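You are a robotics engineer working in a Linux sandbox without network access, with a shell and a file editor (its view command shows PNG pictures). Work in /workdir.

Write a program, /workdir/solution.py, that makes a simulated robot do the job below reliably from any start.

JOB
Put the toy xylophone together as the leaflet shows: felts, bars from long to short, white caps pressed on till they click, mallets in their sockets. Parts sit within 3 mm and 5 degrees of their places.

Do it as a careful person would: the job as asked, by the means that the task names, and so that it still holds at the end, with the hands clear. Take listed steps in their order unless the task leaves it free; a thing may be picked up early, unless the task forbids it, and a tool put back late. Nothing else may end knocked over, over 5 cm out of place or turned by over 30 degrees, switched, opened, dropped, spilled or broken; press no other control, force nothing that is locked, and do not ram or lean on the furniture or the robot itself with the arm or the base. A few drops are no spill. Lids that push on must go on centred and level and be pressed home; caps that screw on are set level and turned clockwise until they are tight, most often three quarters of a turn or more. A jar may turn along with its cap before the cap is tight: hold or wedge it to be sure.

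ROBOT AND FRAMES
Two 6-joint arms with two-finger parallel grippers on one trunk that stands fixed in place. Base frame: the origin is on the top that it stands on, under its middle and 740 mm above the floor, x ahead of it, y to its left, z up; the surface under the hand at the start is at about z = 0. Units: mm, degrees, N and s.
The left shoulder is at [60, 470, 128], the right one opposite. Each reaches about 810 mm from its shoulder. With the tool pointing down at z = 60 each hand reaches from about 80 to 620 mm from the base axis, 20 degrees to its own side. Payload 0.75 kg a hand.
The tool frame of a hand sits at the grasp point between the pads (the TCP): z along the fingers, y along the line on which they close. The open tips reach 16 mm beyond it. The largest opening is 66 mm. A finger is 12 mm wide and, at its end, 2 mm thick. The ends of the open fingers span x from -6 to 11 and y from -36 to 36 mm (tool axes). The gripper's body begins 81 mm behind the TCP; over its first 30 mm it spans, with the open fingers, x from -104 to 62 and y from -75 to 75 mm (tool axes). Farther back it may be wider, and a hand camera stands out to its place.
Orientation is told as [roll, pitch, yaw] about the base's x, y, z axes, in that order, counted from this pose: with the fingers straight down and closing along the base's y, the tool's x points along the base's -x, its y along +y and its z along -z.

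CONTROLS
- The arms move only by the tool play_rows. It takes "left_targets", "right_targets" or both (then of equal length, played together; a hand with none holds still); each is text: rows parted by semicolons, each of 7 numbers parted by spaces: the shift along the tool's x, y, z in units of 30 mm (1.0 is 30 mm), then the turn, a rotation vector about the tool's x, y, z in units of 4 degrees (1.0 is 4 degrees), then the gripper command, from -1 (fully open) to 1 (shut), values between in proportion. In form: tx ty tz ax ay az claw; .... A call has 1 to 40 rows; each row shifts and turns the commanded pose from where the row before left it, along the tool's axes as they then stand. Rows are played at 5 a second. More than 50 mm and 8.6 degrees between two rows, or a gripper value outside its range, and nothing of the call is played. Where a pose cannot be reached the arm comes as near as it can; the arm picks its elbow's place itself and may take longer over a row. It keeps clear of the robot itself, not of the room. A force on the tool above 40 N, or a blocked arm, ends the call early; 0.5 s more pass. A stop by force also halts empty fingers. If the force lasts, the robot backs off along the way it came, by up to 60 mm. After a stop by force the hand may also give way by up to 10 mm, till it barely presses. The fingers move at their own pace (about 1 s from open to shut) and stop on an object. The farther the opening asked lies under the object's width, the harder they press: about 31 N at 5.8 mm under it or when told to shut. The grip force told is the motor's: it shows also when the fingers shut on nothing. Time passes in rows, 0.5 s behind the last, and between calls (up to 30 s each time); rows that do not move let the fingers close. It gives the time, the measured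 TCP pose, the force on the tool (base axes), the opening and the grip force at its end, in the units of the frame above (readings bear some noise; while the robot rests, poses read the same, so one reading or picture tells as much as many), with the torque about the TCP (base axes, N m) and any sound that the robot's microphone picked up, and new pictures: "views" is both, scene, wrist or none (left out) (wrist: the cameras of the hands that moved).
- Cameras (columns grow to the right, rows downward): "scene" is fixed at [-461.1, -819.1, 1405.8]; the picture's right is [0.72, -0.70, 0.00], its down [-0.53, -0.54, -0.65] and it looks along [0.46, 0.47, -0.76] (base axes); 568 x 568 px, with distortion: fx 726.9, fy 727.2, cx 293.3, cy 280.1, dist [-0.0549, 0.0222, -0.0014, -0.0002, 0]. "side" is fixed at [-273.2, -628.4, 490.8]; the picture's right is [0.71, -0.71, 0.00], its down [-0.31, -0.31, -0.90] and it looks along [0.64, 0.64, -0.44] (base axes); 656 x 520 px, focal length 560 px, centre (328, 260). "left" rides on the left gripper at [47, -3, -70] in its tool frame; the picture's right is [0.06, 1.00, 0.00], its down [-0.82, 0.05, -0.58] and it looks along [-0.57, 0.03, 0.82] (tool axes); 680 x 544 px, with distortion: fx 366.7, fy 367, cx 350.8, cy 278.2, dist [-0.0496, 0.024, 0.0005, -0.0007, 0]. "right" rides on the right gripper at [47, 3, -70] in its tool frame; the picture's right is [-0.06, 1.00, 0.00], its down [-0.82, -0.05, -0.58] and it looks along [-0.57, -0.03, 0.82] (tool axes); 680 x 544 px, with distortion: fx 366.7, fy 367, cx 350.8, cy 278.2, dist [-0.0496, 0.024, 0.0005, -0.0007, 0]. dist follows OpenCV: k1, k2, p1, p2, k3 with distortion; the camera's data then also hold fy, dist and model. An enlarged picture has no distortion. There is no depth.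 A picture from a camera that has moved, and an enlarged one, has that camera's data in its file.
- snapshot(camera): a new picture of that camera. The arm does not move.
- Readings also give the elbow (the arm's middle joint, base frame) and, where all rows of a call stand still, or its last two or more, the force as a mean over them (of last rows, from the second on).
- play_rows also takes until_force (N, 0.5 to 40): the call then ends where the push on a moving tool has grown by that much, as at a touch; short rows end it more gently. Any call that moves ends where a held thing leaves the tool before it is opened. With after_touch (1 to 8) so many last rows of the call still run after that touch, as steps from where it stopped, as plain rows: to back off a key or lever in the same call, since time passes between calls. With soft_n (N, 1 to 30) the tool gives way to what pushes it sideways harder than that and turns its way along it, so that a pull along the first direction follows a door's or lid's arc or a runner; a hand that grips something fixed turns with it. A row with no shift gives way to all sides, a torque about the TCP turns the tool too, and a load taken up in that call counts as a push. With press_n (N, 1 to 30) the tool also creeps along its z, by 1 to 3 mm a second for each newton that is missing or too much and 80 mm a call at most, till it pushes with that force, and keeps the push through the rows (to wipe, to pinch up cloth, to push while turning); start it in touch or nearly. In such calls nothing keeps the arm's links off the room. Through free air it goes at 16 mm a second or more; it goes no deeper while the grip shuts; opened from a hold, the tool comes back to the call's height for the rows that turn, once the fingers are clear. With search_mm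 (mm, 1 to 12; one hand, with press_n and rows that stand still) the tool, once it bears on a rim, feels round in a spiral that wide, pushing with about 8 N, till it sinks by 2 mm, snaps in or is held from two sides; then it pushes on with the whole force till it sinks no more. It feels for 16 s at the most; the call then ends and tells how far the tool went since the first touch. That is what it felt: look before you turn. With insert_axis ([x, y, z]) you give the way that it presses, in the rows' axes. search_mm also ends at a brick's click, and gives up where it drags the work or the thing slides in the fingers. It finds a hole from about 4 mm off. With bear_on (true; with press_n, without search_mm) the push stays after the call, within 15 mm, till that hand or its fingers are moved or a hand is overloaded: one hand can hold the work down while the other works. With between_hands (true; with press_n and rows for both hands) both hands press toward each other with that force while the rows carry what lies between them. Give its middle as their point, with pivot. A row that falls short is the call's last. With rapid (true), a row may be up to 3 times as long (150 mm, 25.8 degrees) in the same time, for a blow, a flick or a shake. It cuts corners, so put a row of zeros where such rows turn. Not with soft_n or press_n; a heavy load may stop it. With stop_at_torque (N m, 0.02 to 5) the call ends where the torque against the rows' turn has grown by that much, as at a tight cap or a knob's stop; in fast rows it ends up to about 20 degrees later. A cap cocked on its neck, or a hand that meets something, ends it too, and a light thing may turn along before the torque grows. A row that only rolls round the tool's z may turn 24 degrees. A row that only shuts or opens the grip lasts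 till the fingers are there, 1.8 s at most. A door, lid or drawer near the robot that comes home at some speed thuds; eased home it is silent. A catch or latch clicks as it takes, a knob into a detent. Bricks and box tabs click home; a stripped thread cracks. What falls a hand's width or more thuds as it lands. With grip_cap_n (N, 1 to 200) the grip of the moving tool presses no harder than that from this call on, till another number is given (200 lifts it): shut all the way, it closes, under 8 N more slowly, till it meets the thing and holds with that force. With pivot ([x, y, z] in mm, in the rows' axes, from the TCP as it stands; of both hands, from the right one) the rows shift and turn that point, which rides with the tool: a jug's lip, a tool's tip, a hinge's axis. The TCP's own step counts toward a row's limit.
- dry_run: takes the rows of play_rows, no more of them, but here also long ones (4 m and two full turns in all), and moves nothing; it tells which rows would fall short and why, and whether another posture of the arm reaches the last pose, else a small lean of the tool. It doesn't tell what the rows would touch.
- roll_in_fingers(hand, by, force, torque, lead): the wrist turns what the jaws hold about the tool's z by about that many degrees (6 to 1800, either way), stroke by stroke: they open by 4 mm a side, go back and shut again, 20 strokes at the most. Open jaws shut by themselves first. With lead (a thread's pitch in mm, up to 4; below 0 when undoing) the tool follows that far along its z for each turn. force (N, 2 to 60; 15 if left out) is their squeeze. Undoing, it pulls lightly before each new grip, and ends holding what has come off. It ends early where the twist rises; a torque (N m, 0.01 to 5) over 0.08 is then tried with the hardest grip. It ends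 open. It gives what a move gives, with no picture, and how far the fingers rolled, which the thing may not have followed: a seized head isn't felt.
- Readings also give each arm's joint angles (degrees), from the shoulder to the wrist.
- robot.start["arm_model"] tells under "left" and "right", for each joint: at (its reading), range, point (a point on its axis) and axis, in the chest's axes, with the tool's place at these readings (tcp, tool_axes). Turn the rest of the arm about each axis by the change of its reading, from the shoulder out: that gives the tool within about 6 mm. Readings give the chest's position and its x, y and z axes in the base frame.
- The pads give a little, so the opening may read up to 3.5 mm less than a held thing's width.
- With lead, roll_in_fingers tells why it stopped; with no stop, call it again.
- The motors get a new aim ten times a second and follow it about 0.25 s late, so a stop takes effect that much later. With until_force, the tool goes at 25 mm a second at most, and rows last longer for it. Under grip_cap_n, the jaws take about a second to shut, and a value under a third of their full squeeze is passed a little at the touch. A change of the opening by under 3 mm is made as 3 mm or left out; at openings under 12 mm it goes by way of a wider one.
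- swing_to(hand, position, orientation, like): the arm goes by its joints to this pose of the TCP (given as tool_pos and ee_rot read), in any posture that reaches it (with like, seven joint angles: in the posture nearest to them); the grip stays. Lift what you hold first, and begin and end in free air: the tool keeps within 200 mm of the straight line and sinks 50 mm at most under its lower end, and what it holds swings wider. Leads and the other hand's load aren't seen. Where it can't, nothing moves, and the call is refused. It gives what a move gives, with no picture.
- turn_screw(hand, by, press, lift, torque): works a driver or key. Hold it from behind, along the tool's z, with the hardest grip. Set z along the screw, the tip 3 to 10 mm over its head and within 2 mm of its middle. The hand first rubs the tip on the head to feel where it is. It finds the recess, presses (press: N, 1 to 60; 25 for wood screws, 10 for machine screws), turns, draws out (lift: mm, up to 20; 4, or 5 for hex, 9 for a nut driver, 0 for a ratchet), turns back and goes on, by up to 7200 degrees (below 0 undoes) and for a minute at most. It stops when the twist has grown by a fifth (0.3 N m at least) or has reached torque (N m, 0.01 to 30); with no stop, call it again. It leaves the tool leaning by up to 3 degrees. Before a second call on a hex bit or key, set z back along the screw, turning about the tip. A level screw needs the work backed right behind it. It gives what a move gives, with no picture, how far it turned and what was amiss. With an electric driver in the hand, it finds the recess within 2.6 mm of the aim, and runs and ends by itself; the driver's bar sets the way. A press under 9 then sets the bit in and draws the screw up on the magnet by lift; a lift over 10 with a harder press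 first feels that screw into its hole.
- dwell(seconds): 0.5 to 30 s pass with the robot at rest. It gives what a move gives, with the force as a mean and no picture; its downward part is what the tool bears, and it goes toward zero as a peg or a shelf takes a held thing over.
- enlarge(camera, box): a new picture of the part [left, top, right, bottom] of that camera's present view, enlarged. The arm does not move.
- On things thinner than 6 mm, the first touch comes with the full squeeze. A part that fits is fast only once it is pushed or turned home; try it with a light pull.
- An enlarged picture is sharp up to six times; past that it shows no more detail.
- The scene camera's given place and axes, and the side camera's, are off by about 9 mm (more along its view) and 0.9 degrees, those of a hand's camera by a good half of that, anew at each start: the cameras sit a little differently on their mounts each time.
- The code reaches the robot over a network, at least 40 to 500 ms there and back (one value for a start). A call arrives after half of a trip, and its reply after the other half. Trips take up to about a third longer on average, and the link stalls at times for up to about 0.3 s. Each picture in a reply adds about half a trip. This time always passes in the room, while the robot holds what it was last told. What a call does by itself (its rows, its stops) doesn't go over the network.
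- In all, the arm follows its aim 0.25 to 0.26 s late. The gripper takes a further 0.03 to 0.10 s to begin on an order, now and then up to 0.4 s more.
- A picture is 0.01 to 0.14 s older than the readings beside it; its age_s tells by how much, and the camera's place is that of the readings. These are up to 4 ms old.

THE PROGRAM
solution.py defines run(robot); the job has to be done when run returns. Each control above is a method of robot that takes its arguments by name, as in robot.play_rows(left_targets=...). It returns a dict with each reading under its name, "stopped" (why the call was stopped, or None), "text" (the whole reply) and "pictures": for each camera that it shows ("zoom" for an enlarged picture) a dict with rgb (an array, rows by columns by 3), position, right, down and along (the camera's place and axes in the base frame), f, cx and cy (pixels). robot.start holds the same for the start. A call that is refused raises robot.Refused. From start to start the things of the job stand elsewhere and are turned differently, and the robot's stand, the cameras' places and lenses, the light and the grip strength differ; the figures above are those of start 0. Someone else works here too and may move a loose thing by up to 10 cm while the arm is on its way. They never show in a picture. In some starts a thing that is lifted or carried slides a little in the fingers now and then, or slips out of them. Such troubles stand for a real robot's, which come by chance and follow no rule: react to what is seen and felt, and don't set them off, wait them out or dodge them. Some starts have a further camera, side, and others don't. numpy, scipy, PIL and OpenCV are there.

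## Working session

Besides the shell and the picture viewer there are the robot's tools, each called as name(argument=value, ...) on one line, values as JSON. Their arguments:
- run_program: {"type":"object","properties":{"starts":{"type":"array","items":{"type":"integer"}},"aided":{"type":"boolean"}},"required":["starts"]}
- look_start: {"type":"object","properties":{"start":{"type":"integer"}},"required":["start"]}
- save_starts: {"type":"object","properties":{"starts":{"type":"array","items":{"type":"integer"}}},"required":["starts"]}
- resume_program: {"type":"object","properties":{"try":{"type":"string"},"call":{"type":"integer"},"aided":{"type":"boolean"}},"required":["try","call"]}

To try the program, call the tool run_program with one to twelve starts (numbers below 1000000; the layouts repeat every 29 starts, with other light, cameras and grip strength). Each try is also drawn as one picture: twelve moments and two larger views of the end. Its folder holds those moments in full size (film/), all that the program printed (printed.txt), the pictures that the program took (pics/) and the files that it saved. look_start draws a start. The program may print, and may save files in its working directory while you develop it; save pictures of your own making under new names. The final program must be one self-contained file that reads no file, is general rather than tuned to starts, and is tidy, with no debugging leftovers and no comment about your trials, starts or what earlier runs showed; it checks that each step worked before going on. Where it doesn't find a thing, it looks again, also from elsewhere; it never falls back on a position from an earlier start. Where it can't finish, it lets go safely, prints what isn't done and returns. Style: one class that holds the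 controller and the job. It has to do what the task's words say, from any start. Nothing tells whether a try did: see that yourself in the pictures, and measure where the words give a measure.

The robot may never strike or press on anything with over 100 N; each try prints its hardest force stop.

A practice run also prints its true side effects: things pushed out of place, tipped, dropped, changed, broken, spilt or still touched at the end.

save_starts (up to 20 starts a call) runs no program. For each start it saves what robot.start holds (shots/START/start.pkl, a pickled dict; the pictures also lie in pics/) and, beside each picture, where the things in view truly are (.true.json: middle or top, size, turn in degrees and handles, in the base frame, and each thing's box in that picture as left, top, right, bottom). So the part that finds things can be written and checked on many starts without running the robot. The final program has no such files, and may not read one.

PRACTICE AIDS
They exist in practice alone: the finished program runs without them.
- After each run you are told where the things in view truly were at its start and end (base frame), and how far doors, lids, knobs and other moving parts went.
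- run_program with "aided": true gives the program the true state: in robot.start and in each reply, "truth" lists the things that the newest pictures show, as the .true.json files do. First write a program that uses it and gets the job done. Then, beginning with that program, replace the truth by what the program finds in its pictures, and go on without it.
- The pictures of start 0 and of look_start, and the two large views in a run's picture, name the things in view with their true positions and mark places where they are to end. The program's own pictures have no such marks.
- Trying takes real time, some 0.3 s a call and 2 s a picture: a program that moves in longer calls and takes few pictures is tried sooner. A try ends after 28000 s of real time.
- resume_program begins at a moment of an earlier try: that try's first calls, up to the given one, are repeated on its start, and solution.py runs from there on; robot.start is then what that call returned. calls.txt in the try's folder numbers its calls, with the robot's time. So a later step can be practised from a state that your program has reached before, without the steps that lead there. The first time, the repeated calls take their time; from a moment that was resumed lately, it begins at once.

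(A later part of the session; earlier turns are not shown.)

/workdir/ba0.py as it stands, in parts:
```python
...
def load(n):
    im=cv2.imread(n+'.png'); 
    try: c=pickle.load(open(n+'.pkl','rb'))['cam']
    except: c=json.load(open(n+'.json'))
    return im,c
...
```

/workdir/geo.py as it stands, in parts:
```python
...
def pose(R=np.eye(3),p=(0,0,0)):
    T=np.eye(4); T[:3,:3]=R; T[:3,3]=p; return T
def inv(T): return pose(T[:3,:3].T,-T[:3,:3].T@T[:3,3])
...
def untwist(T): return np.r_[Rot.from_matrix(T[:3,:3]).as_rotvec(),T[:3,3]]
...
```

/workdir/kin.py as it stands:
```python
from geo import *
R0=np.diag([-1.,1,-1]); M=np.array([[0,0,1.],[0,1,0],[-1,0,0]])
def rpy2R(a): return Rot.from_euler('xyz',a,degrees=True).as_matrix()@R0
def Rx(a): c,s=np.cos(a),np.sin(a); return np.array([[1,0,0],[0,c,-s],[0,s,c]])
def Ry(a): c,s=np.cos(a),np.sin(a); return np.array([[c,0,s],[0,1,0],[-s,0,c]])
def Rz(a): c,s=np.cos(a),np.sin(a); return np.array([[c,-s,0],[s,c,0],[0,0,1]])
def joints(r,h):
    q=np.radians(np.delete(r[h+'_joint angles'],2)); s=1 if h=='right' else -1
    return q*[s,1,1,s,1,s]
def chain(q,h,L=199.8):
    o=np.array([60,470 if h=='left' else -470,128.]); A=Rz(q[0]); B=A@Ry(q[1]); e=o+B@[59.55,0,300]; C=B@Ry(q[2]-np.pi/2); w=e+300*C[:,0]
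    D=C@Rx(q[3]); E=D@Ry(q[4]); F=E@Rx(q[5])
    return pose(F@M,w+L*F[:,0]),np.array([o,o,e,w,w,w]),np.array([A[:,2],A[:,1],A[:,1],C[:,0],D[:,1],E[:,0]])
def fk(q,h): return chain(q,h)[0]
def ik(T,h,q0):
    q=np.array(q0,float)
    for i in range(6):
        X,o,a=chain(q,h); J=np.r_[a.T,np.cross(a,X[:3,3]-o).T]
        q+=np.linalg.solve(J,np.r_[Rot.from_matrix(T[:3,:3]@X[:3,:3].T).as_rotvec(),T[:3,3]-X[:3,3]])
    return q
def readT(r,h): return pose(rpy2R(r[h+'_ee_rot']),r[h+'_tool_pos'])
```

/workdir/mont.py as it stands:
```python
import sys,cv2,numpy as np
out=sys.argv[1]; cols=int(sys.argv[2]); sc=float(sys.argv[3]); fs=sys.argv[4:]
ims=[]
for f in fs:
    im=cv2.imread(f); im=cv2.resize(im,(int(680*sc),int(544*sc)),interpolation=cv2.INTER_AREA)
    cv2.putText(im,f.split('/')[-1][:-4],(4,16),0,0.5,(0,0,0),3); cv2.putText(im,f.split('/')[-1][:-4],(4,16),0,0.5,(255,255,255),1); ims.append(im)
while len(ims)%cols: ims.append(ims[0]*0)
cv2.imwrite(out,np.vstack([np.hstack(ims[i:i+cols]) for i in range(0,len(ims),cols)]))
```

```bash
cd /workdir
cat > c4.py <<'EOF'
from kin import *
import pickle
L=pickle.load(open(f'runs/004_start0/log.pkl','rb')); h='left'; q0=None
np.set_printoptions(linewidth=200,suppress=True,formatter={'float':lambda x:'%5.2f'%x})
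for t,r,c in L[3:60]:
    q=ik(readT(r,h),h,joints(r,h)); qc=ik(pose(c[h][1],c[h][0]),h,q)
    if q0 is None: q0=qc
    print(np.degrees(qc-q0)[[0,1,2,4,5]],np.degrees(q-q0)[[0,1,2,4,5]],np.degrees(qc-q)[[0,1,2,4,5]])
EOF
python3 c4.py
```

```text
[ 0.00  0.00  0.00  0.00  0.00] [ 0.06 -0.52 -0.21  0.24  0.05] [-0.06  0.52  0.21 -0.24 -0.05]
[ 0.00 -0.00  0.00  0.00  0.00] [ 0.06 -0.45 -0.23  0.18  0.06] [-0.06  0.45  0.23 -0.18 -0.06]
[ 0.00 -0.00  0.00  0.00  0.00] [ 0.06 -0.45 -0.23  0.18  0.06] [-0.06  0.45  0.23 -0.18 -0.06]
[ 0.11  0.10 -0.16  0.05  0.11] [ 0.11 -0.31 -0.24  0.10  0.12] [-0.00  0.41  0.08 -0.05 -0.02]
[ 0.22  0.21 -0.31  0.11  0.22] [ 0.09 -0.26 -0.32  0.22  0.09] [ 0.13  0.46  0.01 -0.11  0.13]
[ 0.33  0.31 -0.47  0.16  0.33] [ 0.10 -0.21 -0.20  0.13 -0.01] [ 0.23  0.52 -0.27  0.03  0.34]
[ 0.43  0.41 -0.63  0.21  0.43] [ 0.16 -0.03 -0.21  0.10  0.06] [ 0.27  0.44 -0.42  0.11  0.38]
[ 0.54  0.52 -0.79  0.27  0.54] [ 0.31  0.12 -0.38  0.12  0.10] [ 0.24  0.40 -0.41  0.15  0.44]
[ 0.65  0.62 -0.95  0.32  0.65] [ 0.41  0.25 -0.74  0.35  0.21] [ 0.24  0.37 -0.21 -0.02  0.44]
[ 0.76  0.73 -1.11  0.38  0.76] [ 0.53  0.21 -0.65  0.30  0.32] [ 0.23  0.52 -0.45  0.07  0.44]
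[ 0.86  0.83 -1.27  0.44  0.86] [ 0.66  0.46 -0.91  0.32  0.45] [ 0.20  0.37 -0.36  0.12  0.41]
[ 0.76  0.73 -1.11  0.38  0.76] [ 0.66  0.46 -0.91  0.32  0.45] [ 0.09  0.27 -0.19  0.06  0.30]
[ 0.65  0.62 -0.95  0.32  0.65] [ 0.66  0.46 -0.91  0.32  0.45] [-0.01  0.16 -0.03  0.01  0.19]
[ 0.54  0.52 -0.79  0.27  0.54] [ 0.66  0.46 -0.91  0.32  0.45] [-0.12  0.06  0.13 -0.05  0.09]
[ 0.43  0.41 -0.63  0.21  0.43] [ 0.66  0.46 -0.91  0.32  0.45] [-0.23 -0.04  0.28 -0.10 -0.02]
[ 0.33  0.31 -0.47  0.16  0.33] [ 0.55  0.41 -0.72  0.31  0.35] [-0.22 -0.10  0.25 -0.15 -0.02]
[ 0.22  0.21 -0.31  0.11  0.22] [ 0.38  0.49 -0.71  0.36  0.19] [-0.16 -0.29  0.40 -0.25  0.03]
[ 0.11  0.10 -0.16  0.05  0.11] [ 0.24  0.39 -0.53  0.28  0.15] [-0.13 -0.29  0.38 -0.23 -0.04]
[ 0.00 -0.00 -0.00  0.00  0.00] [ 0.22  0.46 -0.36  0.26  0.02] [-0.22 -0.46  0.36 -0.26 -0.02]
[-0.11 -0.10  0.15 -0.05 -0.11] [ 0.04  0.42 -0.32  0.21 -0.08] [-0.15 -0.52  0.47 -0.26 -0.03]
[-0.22 -0.20  0.31 -0.11 -0.22] [-0.12  0.41 -0.05  0.08 -0.23] [-0.10 -0.61  0.36 -0.19  0.01]
[-0.15 -0.36  0.55 -0.19 -0.15] [-0.12  0.39  0.36 -0.08 -0.24] [-0.03 -0.75  0.19 -0.11  0.09]
[-0.08 -0.52  0.78 -0.27 -0.08] [-0.13  0.46  0.41 -0.07 -0.24] [ 0.05 -0.98  0.37 -0.20  0.16]
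[-0.01 -0.68  1.02 -0.35 -0.01] [-0.13  0.38  0.71 -0.15 -0.23] [ 0.12 -1.06  0.31 -0.20  0.22]
[ 0.07 -0.83  1.26 -0.43  0.07] [-0.11  0.16  0.93 -0.28 -0.22] [ 0.17 -0.99  0.33 -0.14  0.28]
[ 0.14 -0.99  1.49 -0.50  0.14] [-0.12 -0.02  1.07 -0.24 -0.23] [ 0.26 -0.97  0.43 -0.27  0.37]
[ 0.21 -1.14  1.73 -0.58  0.21] [ 0.06 -0.10  1.30 -0.26 -0.04] [ 0.15 -1.04  0.42 -0.32  0.25]
[ 0.28 -1.30  1.96 -0.66  0.28] [ 0.03 -0.30  1.73 -0.48 -0.07] [ 0.26 -1.00  0.23 -0.18  0.36]
[ 0.35 -1.45  2.19 -0.74  0.35] [ 0.04 -0.34  1.75 -0.47 -0.06] [ 0.31 -1.11  0.44 -0.27  0.41]
[ 0.28 -1.30  1.96 -0.66  0.28] [ 0.09 -0.34  1.75 -0.47 -0.01] [ 0.19 -0.96  0.21 -0.19  0.29]
[ 0.21 -1.14  1.73 -0.58  0.21] [ 0.09 -0.34  1.75 -0.47 -0.01] [ 0.12 -0.80 -0.02 -0.12  0.22]
[ 0.14 -0.99  1.49 -0.50  0.14] [ 0.09 -0.34  1.75 -0.47 -0.01] [ 0.05 -0.65 -0.26 -0.04  0.15]
[ 0.07 -0.83  1.26 -0.43  0.07] [ 0.11 -0.36  1.54 -0.46  0.01] [-0.04 -0.47 -0.29  0.03  0.05]
[-0.01 -0.68  1.02 -0.35 -0.01] [ 0.11 -0.34  1.51 -0.45  0.02] [-0.12 -0.34 -0.48  0.10 -0.02]
[-0.08 -0.52  0.78 -0.27 -0.08] [ 0.09 -0.38  1.19 -0.45 -0.01] [-0.16 -0.14 -0.41  0.18 -0.07]
[-0.15 -0.36  0.55 -0.19 -0.15] [-0.02 -0.34  0.88 -0.24 -0.14] [-0.13 -0.03 -0.34  0.06 -0.01]
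[-0.22 -0.20  0.31 -0.11 -0.22] [-0.03 -0.35  0.69 -0.26 -0.14] [-0.19  0.15 -0.38  0.15 -0.08]
[-0.29 -0.05  0.07 -0.02 -0.29] [-0.12 -0.34  0.49 -0.15 -0.22] [-0.17  0.29 -0.42  0.13 -0.07]
[-0.36  0.11 -0.17  0.06 -0.36] [-0.18 -0.29  0.35 -0.19 -0.29] [-0.18  0.41 -0.52  0.25 -0.07]
[-0.36  0.06 -0.30  0.23 -0.36] [-0.22 -0.22  0.08  0.14 -0.32] [-0.14  0.29 -0.38  0.09 -0.04]
[-0.36  0.02 -0.42  0.40 -0.36] [-0.22 -0.22  0.08  0.14 -0.32] [-0.14  0.24 -0.50  0.26 -0.04]
[-0.36 -0.03 -0.55  0.58 -0.36] [-0.26 -0.20 -0.21  0.49 -0.37] [-0.10  0.17 -0.34  0.08  0.01]
[-0.36 -0.08 -0.67  0.75 -0.36] [-0.24 -0.23 -0.22  0.67 -0.35] [-0.11  0.16 -0.45  0.07 -0.01]
[-0.36 -0.12 -0.80  0.92 -0.36] [-0.24 -0.22 -0.41  0.86 -0.34] [-0.12  0.10 -0.39  0.07 -0.02]
[-0.36 -0.17 -0.93  1.09 -0.36] [-0.24 -0.22 -0.41  0.86 -0.34] [-0.12  0.06 -0.52  0.24 -0.02]
[-0.36 -0.21 -1.06  1.27 -0.36] [-0.28 -0.21 -0.67  1.10 -0.39] [-0.08 -0.00 -0.39  0.17  0.03]
[-0.36 -0.25 -1.19  1.44 -0.36] [-0.26 -0.20 -0.69  1.26 -0.36] [-0.10 -0.05 -0.49  0.18  0.00]
[-0.36 -0.21 -1.06  1.27 -0.36] [-0.31 -0.23 -0.68  1.21 -0.43] [-0.05  0.02 -0.38  0.06  0.07]
[-0.36 -0.17 -0.93  1.09 -0.36] [-0.33 -0.22 -0.68  1.21 -0.44] [-0.03  0.06 -0.24 -0.12  0.08]
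[-0.36 -0.12 -0.80  0.92 -0.36] [-0.30 -0.24 -0.66  1.12 -0.41] [-0.05  0.12 -0.14 -0.20  0.05]
[-0.36 -0.08 -0.67  0.75 -0.36] [-0.28 -0.23 -0.64  0.87 -0.38] [-0.08  0.15 -0.03 -0.12  0.02]
[-0.36 -0.03 -0.55  0.58 -0.36] [-0.31 -0.21 -0.66  0.82 -0.43] [-0.05  0.18  0.12 -0.25  0.07]
[-0.36  0.02 -0.42  0.40 -0.36] [-0.32 -0.21 -0.72  0.66 -0.44] [-0.03  0.23  0.30 -0.25  0.08]
[-0.36  0.06 -0.30  0.23 -0.36] [-0.30 -0.21 -0.57  0.42 -0.40] [-0.06  0.27  0.28 -0.19  0.04]
[-0.36  0.11 -0.17  0.06 -0.36] [-0.31 -0.25 -0.48  0.24 -0.42] [-0.05  0.36  0.31 -0.18  0.06]
[-0.36  0.16 -0.05 -0.11 -0.36] [-0.31 -0.24 -0.38  0.13 -0.41] [-0.05  0.40  0.34 -0.24  0.06]
[-0.36  0.21  0.08 -0.29 -0.36] [-0.27 -0.22 -0.33 -0.03 -0.37] [-0.09  0.43  0.40 -0.26  0.01]
```

```bash
cd /workdir; cat > lib1.py <<'EOF'
import pickle
def ika(T,h):
    w=T[:3,3]-199.8*T[:3,2]-[60,470 if h=='left' else -470,128]
    r=np.hypot(w[0],w[1]); d=np.hypot(r,w[2]); L1=305.85
    c=(L1*L1+d*d-9e4)/(2*L1*d)
    if abs(c)>1: return None
    f1=np.arctan2(w[2],r)+np.arccos(c); f2=np.arctan2(w[2]-L1*np.sin(f1),r-L1*np.cos(f1))
    a1=np.arctan2(w[1],w[0]); q2=np.pi/2-np.arctan2(59.55,300)-f1
    W=(Rz(a1)@Ry(-f2)).T@T[:3,:3]@M.T
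    return np.array([a1,q2,np.pi/2-f2-q2,np.arctan2(W[1,0],-W[2,0]),np.arccos(W[0,0]),np.arctan2(W[0,1],W[0,2])])
def P(p,rpy): return pose(rpy2R(rpy),p)
class X:
    def __init__(s,robot):
        s.r=robot; s.last=robot.start; s.log=[]; s.g={'left':-1,'right':-1}; s.qc={}
        s.lag={h:np.radians([[-.2,-.9,-.45,-.3,-.2,-.2],[.2,.45,.4,.3,.2,.2]]) for h in s.g}
        for h in s.g:
            s.last=robot.swing_to(hand=h,position=list(s.last[h+'_tool_pos']),orientation=list(s.last[h+'_ee_rot']),like=list(s.last[h+'_joint angles'])); s.qc[h]=ika(readT(robot.start,h),h) 
    def q(s,h): return ika(readT(s.last,h),h)
    def play(s,h,qs,**k):
        rows=[]; T=fk(s.qc[h],h)
        for q in qs:
            N=fk(q,h); d=untwist(inv(T)@N); T=N; rows.append(' '.join('%.6f'%v for v in np.r_[d[3:]/30,np.degrees(d[:3])/4,s.g[h]]))
        for i in range(0,len(rows),40):
            s.last=r=s.r.play_rows(**{h+'_targets':';'.join(rows[i:i+40])},**k)
            if r['stopped'] or any('out of reach' in a for a in r): print(r['text']); raise SystemExit
        s.log.append((h,s.qc[h],qs[-1],s.q(h),{k:v for k,v in r.items() if k not in('text','pictures')})); s.qc[h]=qs[-1]
    def go(s,h,T,hold=1):
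        q1=ika(T,h); q0=s.qc[h]; Ts=[fk(q0+(q1-q0)*t,h) for t in np.linspace(0,1,20)]
        d=np.array([untwist(inv(a)@b) for a,b in zip(Ts,Ts[1:])]); n=int(np.ceil(19*max(np.linalg.norm(d[:,:3],axis=1).max()/.14,np.linalg.norm(d[:,3:],axis=1).max()/40)+.01))
        s.play(h,[q0+(q1-q0)*(i+1)/n for i in range(n)]+[q1]*hold)
    def grip(s,h,w): s.g[h]=1-w/33; s.play(h,[s.qc[h]]*4)
    def snap(s,h,name,box=None):
        r=s.r.snapshot(camera=h) if box is None else s.r.enlarge(camera=h,box=box)
        p=r['pictures'][h if box is None else 'zoom']
        cv2.imwrite(name+'.png',p['rgb'][:,:,::-1])
        pickle.dump(dict(cam={k:v for k,v in p.items() if k!='rgb'},read={k:v for k,v in s.last.items() if k not in('pictures','text')},hand=h),open(name+'.pkl','wb'))
    def fine(s,h,T,n=1):
        q0=s.q(h); qt=ika(T,h); d=qt-q0; lag=s.lag[h]
        mv=abs(d)>np.radians([.03,.04,.06,.06,.06,.1])
        up=(d>0).astype(int); j=np.arange(6)
        qc=np.where(mv,qt+lag[up,j],s.qc[h])
        s.play(h,[qc-np.where(mv,d,0)*(n-1-i)/n for i in range(n)]+[qc])
        q1=s.q(h); seen=qc-q1; sg=2*up-1; moved=(q1-q0)*sg>np.radians(.07)
        new=np.where(moved,lag[up,j]+.7*(seen-lag[up,j]),seen+.0*d)
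        lag[up,j]=np.where(mv,new,lag[up,j])
        e=readT(s.last,h)[:3,3]-T[:3,3]
        print('   ',np.round(e,1),np.round(np.degrees(q1-qt),2),np.round(np.degrees(seen),2))
    def done(s): pickle.dump(s.log,open('log.pkl','wb'))
EOF
cat > e4.py <<'EOF'
def run(robot):
    np.set_printoptions(suppress=True,linewidth=200)
    x=X(robot)
    x.go('right',P([250,-350,250],[0,0,0]))
    h='left'
    for p,rpy in(([330,170,120],[0,0,0]),([330,20,120],[0,0,0]),([330,-50,120],[0,-20,0]),([400,0,120],[-25,0,-90])):
        x.go(h,P(np.add(p,[-20,30,40]),rpy)); x.go(h,P(np.add(p,[0,0,8]),rpy)); print(p,rpy,np.degrees(x.q(h)).round())
        for dz in (4,2,0,0,0): x.fine(h,P(np.add(p,[0,0,dz]),rpy))
        print('  shift')
        for dz in (-1,-2,-3,-3): x.fine(h,P(np.add(p,[1.5,-1,dz]),rpy))
        print('  down')
        for dz in (-10,-25): x.fine(h,P(np.add(p,[1.5,-1,dz]),rpy),3)
    x.go(h,P([330,100,200],[0,0,0]))
    x.go(h,P([400,50,200],[0,-25,0]))
    for w in(66,45,28,14,0): x.grip(h,w); x.snap(h,f'L{w}'); print(w,x.last['left_grip_width'])
    x.grip(h,24)
    x.go(h,P([300,150,180],[0,0,0]))
    x.go('right',P([250,-200,200],[0,-45,90]))
    x.snap('right','G0')
    x.go(h,P([300,150,180],[0,0,-90])); x.snap('right','G1')
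    x.go(h,P([300,150,180],[0,0,45])); x.snap('right','G2')
    x.go(h,P([250,330,250],[0,0,0]))
    h='right'
    x.go(h,P([400,-50,200],[0,-25,0]))
    for w in(66,45,28,14,0): x.grip(h,w); x.snap(h,f'R{w}')
    x.grip(h,66)
    x.go(h,P([250,-150,200],[0,-30,150])); x.snap(h,'trunk')
    x.go(h,P([400,-330,200],[0,-30,50])); x.snap(h,'lf')
    x.done()
EOF
(cat geo.py; grep -v '^from geo' kin.py; cat lib1.py e4.py) > solution.py
```

```text
(no output)
```

run_program(starts=[1])

```text
start 1: the program crashed; ended at 48 s after 42 calls; force stops 0; side effects: none; picture: runs/007_start1/film.png
truly, at the start (base frame, mm): xylophone frame middle [343.0, 26.0, 28.0], turned -94.0 degrees; felt strip middle [459.0, 27.0, 13.0], turned -89.0 degrees; felt strip middle [507.0, 27.0, 13.0], turned -89.0 degrees; red xylophone bar middle [631.0, -299.0, 5.0], turned -47.0 degrees; orange xylophone bar middle [589.0, 480.0, 5.0], turned -117.0 degrees; yellow xylophone bar middle [159.0, -27.0, 5.0], turned -98.0 degrees; green xylophone bar middle [224.0, 313.0, 5.0], turned 160.0 degrees; teal xylophone bar middle [314.0, 483.0, 5.0], turned -39.0 degrees; blue xylophone bar middle [106.0, -258.0, 5.0], turned -119.0 degrees; purple xylophone bar middle [165.0, 112.0, 5.0], turned -172.0 degrees; pink xylophone bar middle [300.0, -326.0, 5.0], turned 86.0 degrees; wooden mallet middle [468.0, -241.0, 15.0], turned 180.0 degrees; wooden mallet middle [512.0, -241.0, 15.0], turned 0.0 degrees; pin cap middle [400.0, 480.0, 7.0], turned -128.0 degrees; pin cap middle [446.0, 202.0, 7.0], turned 172.0 degrees; pin cap middle [223.0, 187.0, 7.0], turned -65.0 degrees
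truly, at the end (base frame, mm): xylophone frame middle [343.0, 26.0, 28.0], turned -94.0 degrees; felt strip middle [459.0, 27.0, 13.0], turned -89.0 degrees; felt strip middle [507.0, 27.0, 13.0], turned -89.0 degrees; red xylophone bar middle [631.0, -299.0, 5.0], turned -47.0 degrees; orange xylophone bar middle [589.0, 480.0, 5.0], turned -117.0 degrees; yellow xylophone bar middle [159.0, -27.0, 5.0], turned -98.0 degrees; green xylophone bar middle [224.0, 313.0, 5.0], turned 160.0 degrees; teal xylophone bar middle [314.0, 483.0, 5.0], turned -39.0 degrees; blue xylophone bar middle [106.0, -258.0, 5.0], turned -119.0 degrees; purple xylophone bar middle [165.0, 112.0, 5.0], turned -172.0 degrees; pink xylophone bar middle [300.0, -326.0, 5.0], turned 86.0 degrees; wooden mallet middle [468.0, -241.0, 15.0], turned 180.0 degrees; wooden mallet middle [512.0, -241.0, 15.0], turned 0.0 degrees; pin cap middle [400.0, 480.0, 7.0], turned -128.0 degrees; pin cap middle [446.0, 202.0, 7.0], turned 172.0 degrees; pin cap middle [223.0, 187.0, 7.0], turned -65.0 degrees
3] [-0.09  0.34 -0.35  0.13  0.62 -0.3 ] [ 0.14 -0.7  -0.5   0.01 -0.07  0.15]
  shift
    [ 2.3 -1.4 -1.8] [ 0.1   0.28 -0.14  0.1  -0.55 -0.11] [ 0.05 -0.62 -0.47 -0.08  0.13  0.14]
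    [-1.6  0.1  1.2] [-0.19 -0.43  0.52  0.12 -0.28  0.  ] [-0.05 -1.9  -0.59 -0.2   0.4   0.11]
    [-1.5  0.6 -1.1] [-0.13 -0.04  0.28  0.07  0.07  0.06] [ 0.21 -0.5  -0.79 -0.27  0.25  0.05]
    [ 0.9 -0.5 -0.9] [ 0.13  0.14 -0.07 -0.19 -0.19  0.04] [ 0.08 -0.67 -0.63 -0.08  0.15  0.07]
  down
    [ 0.9 -1.4  3.7] [-0.    0.04 -0.78  0.02  0.38  0.1 ] [-0.11 -0.69  0.35  0.03 -0.28  0.01]
    [ 0.1 -0.2  0. ] [ 0.01 -0.14  0.24 -0.02 -0.33  0.21] [-0.12 -0.37 -0.13  0.07  0.16 -0.1 ]
[330, -50, 120] [0, -20, 0] [-69.  47.  39.  18.  87. -68.]
    [-1.8  0.1 -3.7] [-0.07  0.77 -0.86 -0.31  0.94  0.08] [ 0.19 -2.79  0.8   0.35 -0.89 -0.19]
    [-0.5 -0.2 -2.2] [-0.09  0.24 -0.03  0.1   0.04  0.03] [ 0.27 -2.81  0.83  0.25 -0.93 -0.2 ]
    [ 1.1  0.1 -0.8] [ 0.15 -0.26  0.65 -0.11 -0.69 -0.26] [ 0.12 -2.47  0.18 -0.02 -0.23  0.07]
    [-0.4  0.3 -1.8] [-0.01  0.35 -0.35 -0.05  0.42  0.37] [-0.1  -0.76 -0.3   0.33 -0.15 -0.26]
    [-0.2  0.5  0.3] [ 0.01  0.01 -0.1  -0.05  0.24  0.23] [-0.12 -2.56  0.47  0.33 -0.67 -0.24]
  shift
    [ 1.6 -0.3 -0.4] [ 0.06 -0.33  0.78  0.25 -0.93 -0.2 ] [ 0.1  -0.33 -1.19  0.05  0.27 -0.01]
    [ 1.2 -0.9  2.1] [ 0.09  0.12 -0.6  -0.04  0.11 -0.04] [-0.19 -0.55 -0.59 -0.02 -0.14 -0.11]
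    [-0.5  0.  -1.3] [ 0.   -0.21  0.62 -0.13 -0.48 -0.02] [-0.19 -2.35 -0.18  0.07 -0.13 -0.06]
    [ 0.5 -0.9 -1.9] [ 0.01 -0.27  0.92  0.05 -1.09 -0.11] [-0.2  -0.24 -1.69  0.28  0.99  0.03]
  down
    [-0.1 -0.4 -3.6] [-0.07  0.21  0.32  0.17 -0.39 -0.07] [-0.12 -0.44 -0.32  0.12  0.12 -0.11]
    [ 0.2 -1.2  4.4] [-0.09  0.35 -1.44  0.16  1.03  0.15] [ 0.22 -2.76  1.22  0.01 -1.03 -0.27]
Traceback (most recent call last):
  File "solution.py", line 118, in run
    x.go(h,P(np.add(p,[-20,30,40]),rpy)); x.go(h,P(np.add(p,[0,0,8]),rpy)); print(p,rpy,np.degrees(x.q(h)).round())
    ~~~~^^^^^^^^^^^^^^^^^^^^^^^^^^^^^^^^
  File "solution.py", line 91, in go
    q1=ika(T,h); q0=s.qc[h]; Ts=[fk(q0+(q1-q0)*t,h) for t in np.linspace(0,1,20)]
                                        ~~^~~
TypeError: unsupported operand type(s) for -: 'NoneType' and 'float'
```

```bash
cd /workdir; d=$(ls -d runs/* | tail -1); echo $d; head -30 $d/printed.txt; python3 mont.py v/m.png 3 1 $d/L45.png $d/L14.png $d/G0.png $d/G1.png $d/trunk.png $d/lf.png
```

```text
runs/007_start1
[330, 170, 120] [0, 0, 0] [-48.  11.  96.   0.  74. -48.]
    [-2.7  0.1 -2. ] [-0.24 -0.1   0.54 -0.09 -0.23 -0.31] [ 0.44 -0.12 -0.99 -0.21  0.03  0.51]
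    [ 1.1  1.  -3.1] [ 0.05  0.5  -0.08  0.34  0.1  -0.15] [ 0.39 -0.05 -0.91 -0.04 -0.13  0.57]
    [-3.4  0.9 -5.1] [-0.22  0.34  0.54 -0.12  0.03  0.32] [ 0.02 -1.24 -0.14 -0.12 -0.16  0.2 ]
    [ 1.1  1.8 -1.2] [ 0.29  0.14  0.05 -0.02  0.1  -0.  ] [ 0.11 -1.38 -0.98  0.08 -0.23 -0.2 ]
    [ 0.1  0.3 -0.6] [ 0.04  0.09 -0.01 -0.01  0.06 -0.45] [-0.09 -1.43 -0.92  0.07 -0.21  0.25]
  shift
    [ 0.4 -0.8 -0.7] [-0.03  0.28 -0.26 -0.01  0.12  0.37] [-0.08 -0.18 -0.7   0.07 -0.33 -0.07]
    [ 1.9  0.9 -0.6] [ 0.25  0.1  -0.02  0.08 -0.14  0.12] [-0.05 -1.54  0.04 -0.02 -0.19 -0.32]
    [ 0.5  1.1 -0.6] [ 0.12 -0.09  0.25  0.08 -0.23 -0.2 ] [-0.2  -1.41 -0.22 -0.23  0.07 -0.08]
    [-0.5  0.6 -1.3] [ 0.01  0.02  0.23 -0.01 -0.11 -0.09] [-0.17 -0.12 -1.01 -0.23  0.31  0.13]
  down
    [ 0.4 -0.9 -0.4] [-0.01  0.23 -0.25 -0.08  0.09  0.02] [-0.15 -0.34  0.11 -0.16 -0.32  0.02]
    [ 0.3 -0.9  0.6] [-0.12  0.11 -0.29  0.15  0.18 -0.08] [-0.04 -0.39  0.33 -0.08 -0.47  0.12]
[330, 20, 120] [0, 0, 0] [-59.  37.  55.   0.  89. -59.]
    [ 1.3 -0.8 -4. ] [ 0.18  0.88 -0.79 -0.27  0.42  0.09] [-0.16 -2.32  1.02  0.05 -0.84  0.01]
    [ 0.2  1.2 -4.8] [ 0.18  0.17  0.62 -0.24 -0.41  0.29] [-0.34 -2.49  0.4   0.2  -0.3  -0.19]
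    [ 0.  -2.   2.7] [-0.14 -0.16 -0.23  0.09 -0.24 -0.05] [-0.2  -2.28 -0.78  0.12 -0.1  -0.1 ]
    [-2.8  1.3 -4.7] [-0.16 -0.02  0.93 -0.09 -0.28 -0.05] [ 0.05 -0.34 -0.34  0.05  0.56 -0.09]
    [-0.8  0.6 -1.3] [-0.09  0.34 -0.35  0.13  0.62 -0.3 ] [ 0.14 -0.7  -0.5   0.01 -0.07  0.15]
  shift
    [ 2.3 -1.4 -1.8] [ 0.1   0.28 -0.14  0.1  -0.55 -0.11] [ 0.05 -0.62 -0.47 -0.08  0.13  0.14]
    [-1.6  0.1  1.2] [-0.19 -0.43  0.52  0.12 -0.28  0.  ] [-0.05 -1.9  -0.59 -0.2   0.4   0.11]
    [-1.5  0.6 -1.1] [-0.13 -0.04  0.28  0.07  0.07  0.06] [ 0.21 -0.5  -0.79 -0.27  0.25  0.05]
    [ 0.9 -0.5 -0.9] [ 0.13  0.14 -0.07 -0.19 -0.19  0.04] [ 0.08 -0.67 -0.63 -0.08  0.15  0.07]
  down
    [ 0.9 -1.4  3.7] [-0.    0.04 -0.78  0.02  0.38  0.1 ] [-0.11 -0.69  0.35  0.03 -0.28  0.01]
    [ 0.1 -0.2  0. ] [ 0.01 -0.14  0.24 -0.02 -0.33  0.21] [-0.12 -0.37 -0.13  0.07  0.16 -0.1 ]
[330, -50, 120] [0, -20, 0] [-69.  47.  39.  18.  87. -68.]
    [-1.8  0.1 -3.7] [-0.07  0.77 -0.86 -0.31  0.94  0.08] [ 0.19 -2.79  0.8   0.35 -0.89 -0.19][ WARN:0@0.010] global loadsave.cpp:275 findDecoder imread_('runs/007_start1/L45.png'): can't open/read file: check file path/integrity
Traceback (most recent call last):
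  File "/workdir/mont.py", line 5, in <module>
    im=cv2.imread(f); im=cv2.resize(im,(int(680*sc),int(544*sc)),interpolation=cv2.INTER_AREA)
                         ~~~~~~~~~~^^^^^^^^^^^^^^^^^^^^^^^^^^^^^^^^^^^^^^^^^^^^^^^^^^^^^^^^^^^
cv2.error: OpenCV(4.12.0) /io/opencv/modules/imgproc/src/resize.cpp:4208: error: (-215:Assertion failed) !ssize.empty() in function 'resize'
```

View /workdir/v/m.png

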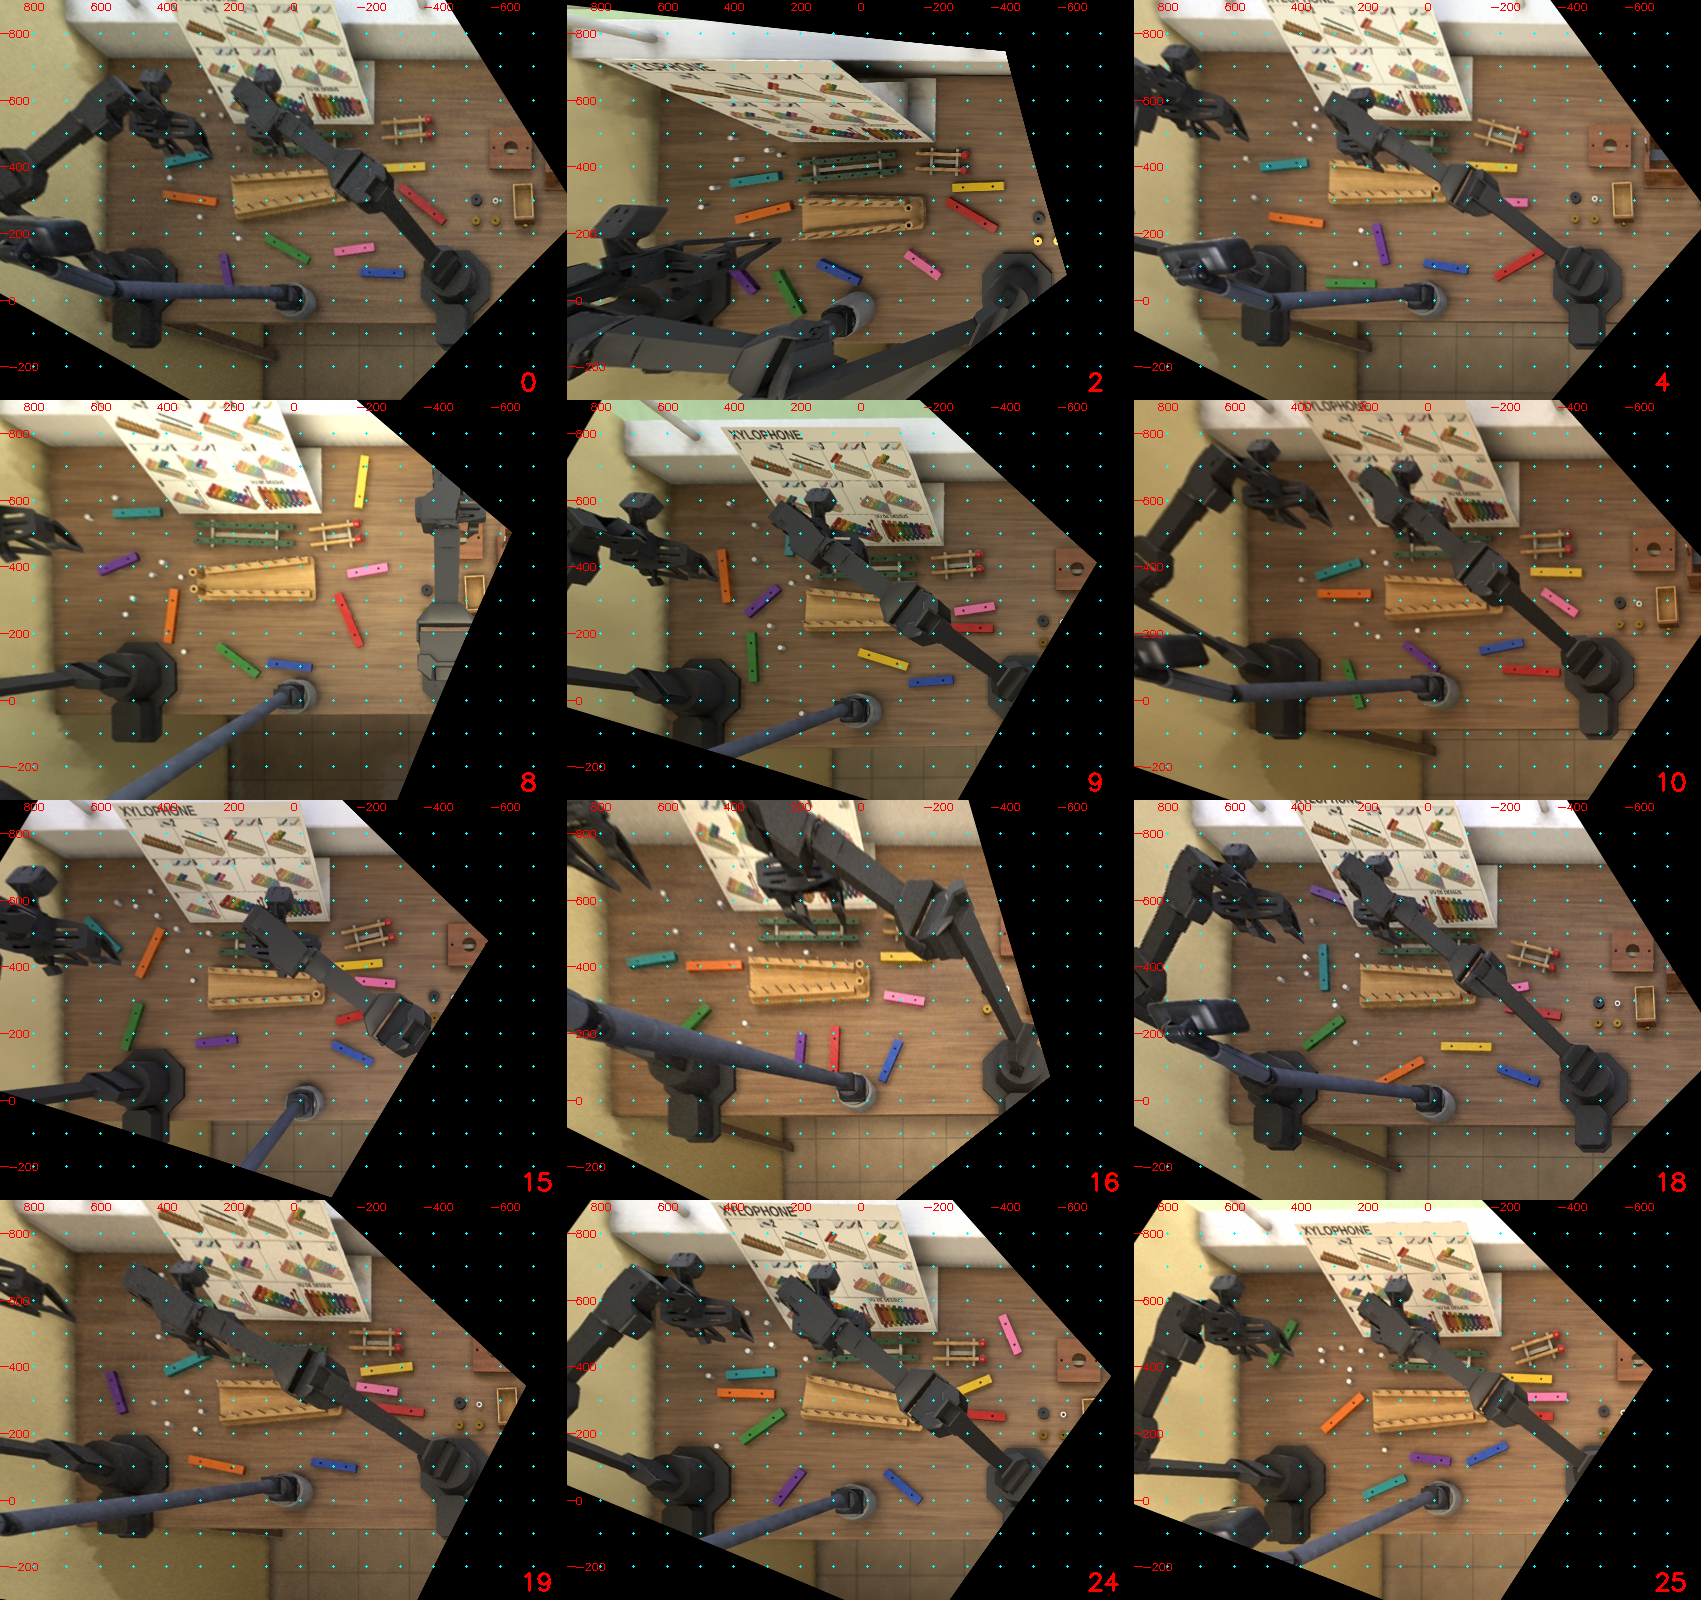

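```bash
cd /workdir; cat > e5.py <<'EOF'
def run(robot):
    np.set_printoptions(suppress=True,linewidth=200,formatter={'float':lambda x:'%5.2f'%x})
    x=X(robot)
    x.go('right',P([250,-350,250],[0,0,0]))
    h='left'
    print(robot.dry_run(left_targets='0 0 0 0 0 0 -1')['text'])
    print(robot.dry_run(left_targets='0 -15 0 0 0 0 -1')['text'])
    p=np.array([330,-50,120.]); rpy=[0,-20,0]
    x.go(h,P(p+[-20,30,40],rpy)); x.go(h,P(p+[0,8,0],rpy)); q0=x.qc[h]
    def sh(t): print(t,np.degrees(x.qc[h]-q0)[[1,2,4]],np.degrees(x.q(h)-q0)[[1,2,4]],np.degrees(x.qc[h]-x.q(h)),x.last['left_force'],x.last['left_wrist_torque'])
    for i in range(22): x.play(h,[x.qc[h]+np.radians([0,.1,-.2,0,.1,0])]); sh('out')
    for i in range(3): x.play(h,[x.qc[h]]*5); sh('wait')
    for i in range(14): x.play(h,[x.qc[h]-np.radians([0,.1,-.2,0,.1,0])]); sh('in')
    for i in range(12): x.play(h,[x.qc[h]+np.radians([0,0,0,0,.08,0])]); sh('w+')
    for i in range(12): x.play(h,[x.qc[h]-np.radians([0,.15,0,0,0,0])]); sh('s-')
    x.go(h,P([330,100,200],[0,0,0]))
    x.go(h,P([400,80,200],[0,-25,0]))
    for w in(66,45,28,14,0): x.grip(h,w); x.snap(h,f'L{w}'); print(w,x.last['left_grip_width'])
    x.grip(h,24)
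    x.go(h,P([300,150,180],[0,0,0]))
    x.go('right',P([250,-200,200],[0,-45,90]))
    x.snap('right','G0')
    x.go(h,P([300,150,180],[0,0,-90])); x.snap('right','G1')
    x.go(h,P([300,150,180],[0,0,45])); x.snap('right','G2')
    x.go(h,P([250,300,200],[0,0,0]))
    h='right'
    x.go(h,P([400,-80,200],[0,-25,0]))
    for w in(66,45,28,14,0): x.grip(h,w); x.snap(h,f'R{w}')
    x.grip(h,66)
    x.go(h,P([250,-150,200],[0,-30,120])); x.snap(h,'trunk')
    x.go(h,P([400,-330,200],[0,-30,50])); x.snap(h,'lf')
    x.done()
EOF
(cat geo.py; grep -v '^from geo' kin.py; cat lib1.py e5.py) > solution.py
```

```text
(no output)
```

run_program(starts=[1])

```text
start 1: the program ran to its end; ended at 112 s after 107 calls; force stops 0; side effects: none; picture: runs/008_start1/film.png
truly, at the start (base frame, mm): xylophone frame middle [343.0, 26.0, 28.0], turned -94.0 degrees; felt strip middle [459.0, 27.0, 13.0], turned -89.0 degrees; felt strip middle [507.0, 27.0, 13.0], turned -89.0 degrees; red xylophone bar middle [631.0, -299.0, 5.0], turned -47.0 degrees; orange xylophone bar middle [589.0, 480.0, 5.0], turned -117.0 degrees; yellow xylophone bar middle [159.0, -27.0, 5.0], turned -98.0 degrees; green xylophone bar middle [224.0, 313.0, 5.0], turned 160.0 degrees; teal xylophone bar middle [314.0, 483.0, 5.0], turned -39.0 degrees; blue xylophone bar middle [106.0, -258.0, 5.0], turned -119.0 degrees; purple xylophone bar middle [165.0, 112.0, 5.0], turned -172.0 degrees; pink xylophone bar middle [300.0, -326.0, 5.0], turned 86.0 degrees; wooden mallet middle [468.0, -241.0, 15.0], turned 180.0 degrees; wooden mallet middle [512.0, -241.0, 15.0], turned 0.0 degrees; pin cap middle [400.0, 480.0, 7.0], turned -128.0 degrees; pin cap middle [446.0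, 202.0, 7.0], turned 172.0 degrees; pin cap middle [223.0, 187.0, 7.0], turned -65.0 degrees
truly, at the end (base frame, mm): xylophone frame middle [343.0, 26.0, 28.0], turned -94.0 degrees; felt strip middle [459.0, 27.0, 13.0], turned -89.0 degrees; felt strip middle [507.0, 27.0, 13.0], turned -89.0 degrees; red xylophone bar middle [631.0, -299.0, 5.0], turned -47.0 degrees; orange xylophone bar middle [589.0, 480.0, 5.0], turned -117.0 degrees; yellow xylophone bar middle [159.0, -27.0, 5.0], turned -98.0 degrees; green xylophone bar middle [224.0, 313.0, 5.0], turned 160.0 degrees; teal xylophone bar middle [314.0, 483.0, 5.0], turned -39.0 degrees; blue xylophone bar middle [106.0, -258.0, 5.0], turned -119.0 degrees; purple xylophone bar middle [165.0, 112.0, 5.0], turned -172.0 degrees; pink xylophone bar middle [300.0, -326.0, 5.0], turned 86.0 degrees; wooden mallet middle [468.0, -241.0, 15.0], turned 180.0 degrees; wooden mallet middle [512.0, -241.0, 15.0], turned 0.0 degrees; pin cap middle [400.0, 480.0, 7.0], turned -128.0 degrees; pin cap middle [446.0, 202.0, 7.0], turned 172.0 degrees; pin cap middle [223.0, 187.0, 7.0], turned -65.0 degrees
 [ 0.05 -1.45 -0.12  0.11 -0.06  0.08] [-1.3, 2.0, -2.7] [-0.27, -0.1, -0.09]
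w+ [ 0.80 -1.60  1.20] [ 2.22 -1.42  1.15] [ 0.04 -1.42 -0.18  0.11  0.05  0.09] [5.7, -15.1, 2.5] [0.21, 0.06, 0.08]
w+ [ 0.80 -1.60  1.28] [ 2.22 -1.40  1.13] [ 0.04 -1.42 -0.20  0.11  0.15  0.09] [4.9, -13.9, 2.7] [0.2, 0.06, 0.05]
w+ [ 0.80 -1.60  1.36] [ 2.21 -1.12  1.08] [ 0.05 -1.41 -0.48  0.13  0.28  0.08] [3.1, -7.2, -0.2] [-0.1, -0.08, -0.03]
w+ [ 0.80 -1.60  1.44] [ 2.21 -1.12  1.08] [ 0.05 -1.41 -0.48  0.13  0.36  0.08] [3.3, -8.2, 0.4] [-0.12, -0.08, -0.05]
w+ [ 0.80 -1.60  1.52] [ 2.21 -1.12  1.08] [ 0.05 -1.41 -0.48  0.13  0.44  0.08] [3.7, -7.1, -0.2] [-0.14, -0.07, -0.06]
w+ [ 0.80 -1.60  1.60] [ 2.06 -0.60  0.88] [ 0.08 -1.26 -1.00  0.06  0.72  0.14] [6.5, -16.6, 1.8] [0.16, 0.05, 0.1]
w+ [ 0.80 -1.60  1.68] [ 2.13 -0.70  1.02] [ 0.10 -1.33 -0.90  0.02  0.66  0.15] [7.5, -18.1, 3.0] [0.16, 0.05, 0.04]
w+ [ 0.80 -1.60  1.76] [ 2.18 -0.83  1.59] [ 0.06 -1.38 -0.77  0.05  0.17 -0.01] [-3.8, 8.6, -4.0] [-0.2, -0.13, -0.06]
s- [ 0.65 -1.60  1.76] [ 2.19 -0.88  1.72] [ 0.04 -1.54 -0.72  0.11  0.04 -0.15] [-1.8, 4.2, -4.4] [-0.25, -0.14, -0.05]
s- [ 0.50 -1.60  1.76] [ 2.23 -0.96  1.80] [ 0.06 -1.73 -0.64  0.21 -0.04 -0.15] [1.9, -6.6, -2.0] [0.27, 0.04, 0.07]
s- [ 0.35 -1.60  1.76] [ 2.23 -0.96  1.80] [ 0.06 -1.88 -0.64  0.21 -0.04 -0.15] [0.5, -0.5, -4.5] [-0.06, -0.11, -0.01]
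s- [ 0.20 -1.60  1.76] [ 2.23 -1.04  1.87] [ 0.06 -2.03 -0.56  0.21 -0.11 -0.18] [-2.0, 3.3, -5.7] [-0.2, -0.19, -0.08]
s- [ 0.05 -1.60  1.76] [ 2.23 -1.04  1.87] [ 0.06 -2.18 -0.56  0.21 -0.11 -0.18] [3.1, -9.0, -1.7] [0.0, 0.16, 0.0]
s- [-0.10 -1.60  1.76] [ 2.17 -0.99  1.89] [ 0.06 -2.27 -0.61  0.21 -0.13 -0.19] [0.0, -0.4, -6.1] [-0.31, 0.0, -0.1]
s- [-0.25 -1.60  1.76] [ 2.27 -1.20  2.05] [ 0.04 -2.52 -0.40  0.30 -0.29 -0.16] [1.4, -2.7, -6.0] [-0.03, -0.09, -0.02]
s- [-0.40 -1.60  1.76] [ 2.08 -1.04  1.86] [ 0.05 -2.48 -0.56  0.28 -0.10 -0.16] [1.0, -2.3, -5.5] [-0.2, -0.17, -0.08]
s- [-0.55 -1.60  1.76] [ 1.47 -1.14  1.61] [ 0.05 -2.02 -0.46  0.22  0.15 -0.16] [9.9, -24.0, 2.1] [0.24, 0.19, 0.06]
s- [-0.70 -1.60  1.76] [ 1.52 -1.20  1.62] [ 0.05 -2.22 -0.40  0.23  0.14 -0.18] [7.3, -16.8, 0.2] [0.0, 0.14, -0.01]
s- [-0.85 -1.60  1.76] [ 1.52 -1.22  1.64] [ 0.05 -2.37 -0.38  0.23  0.12 -0.18] [4.4, -10.1, -2.4] [-0.26, 0.01, -0.05]
s- [-1.00 -1.60  1.76] [ 1.49 -1.26  1.96] [ 0.05 -2.49 -0.34  0.24 -0.20 -0.11] [3.7, -7.5, -2.6] [-0.28, -0.03, -0.09]
66 65.9
45 45.1
28 28.2
14 14.1
0 0.0
```

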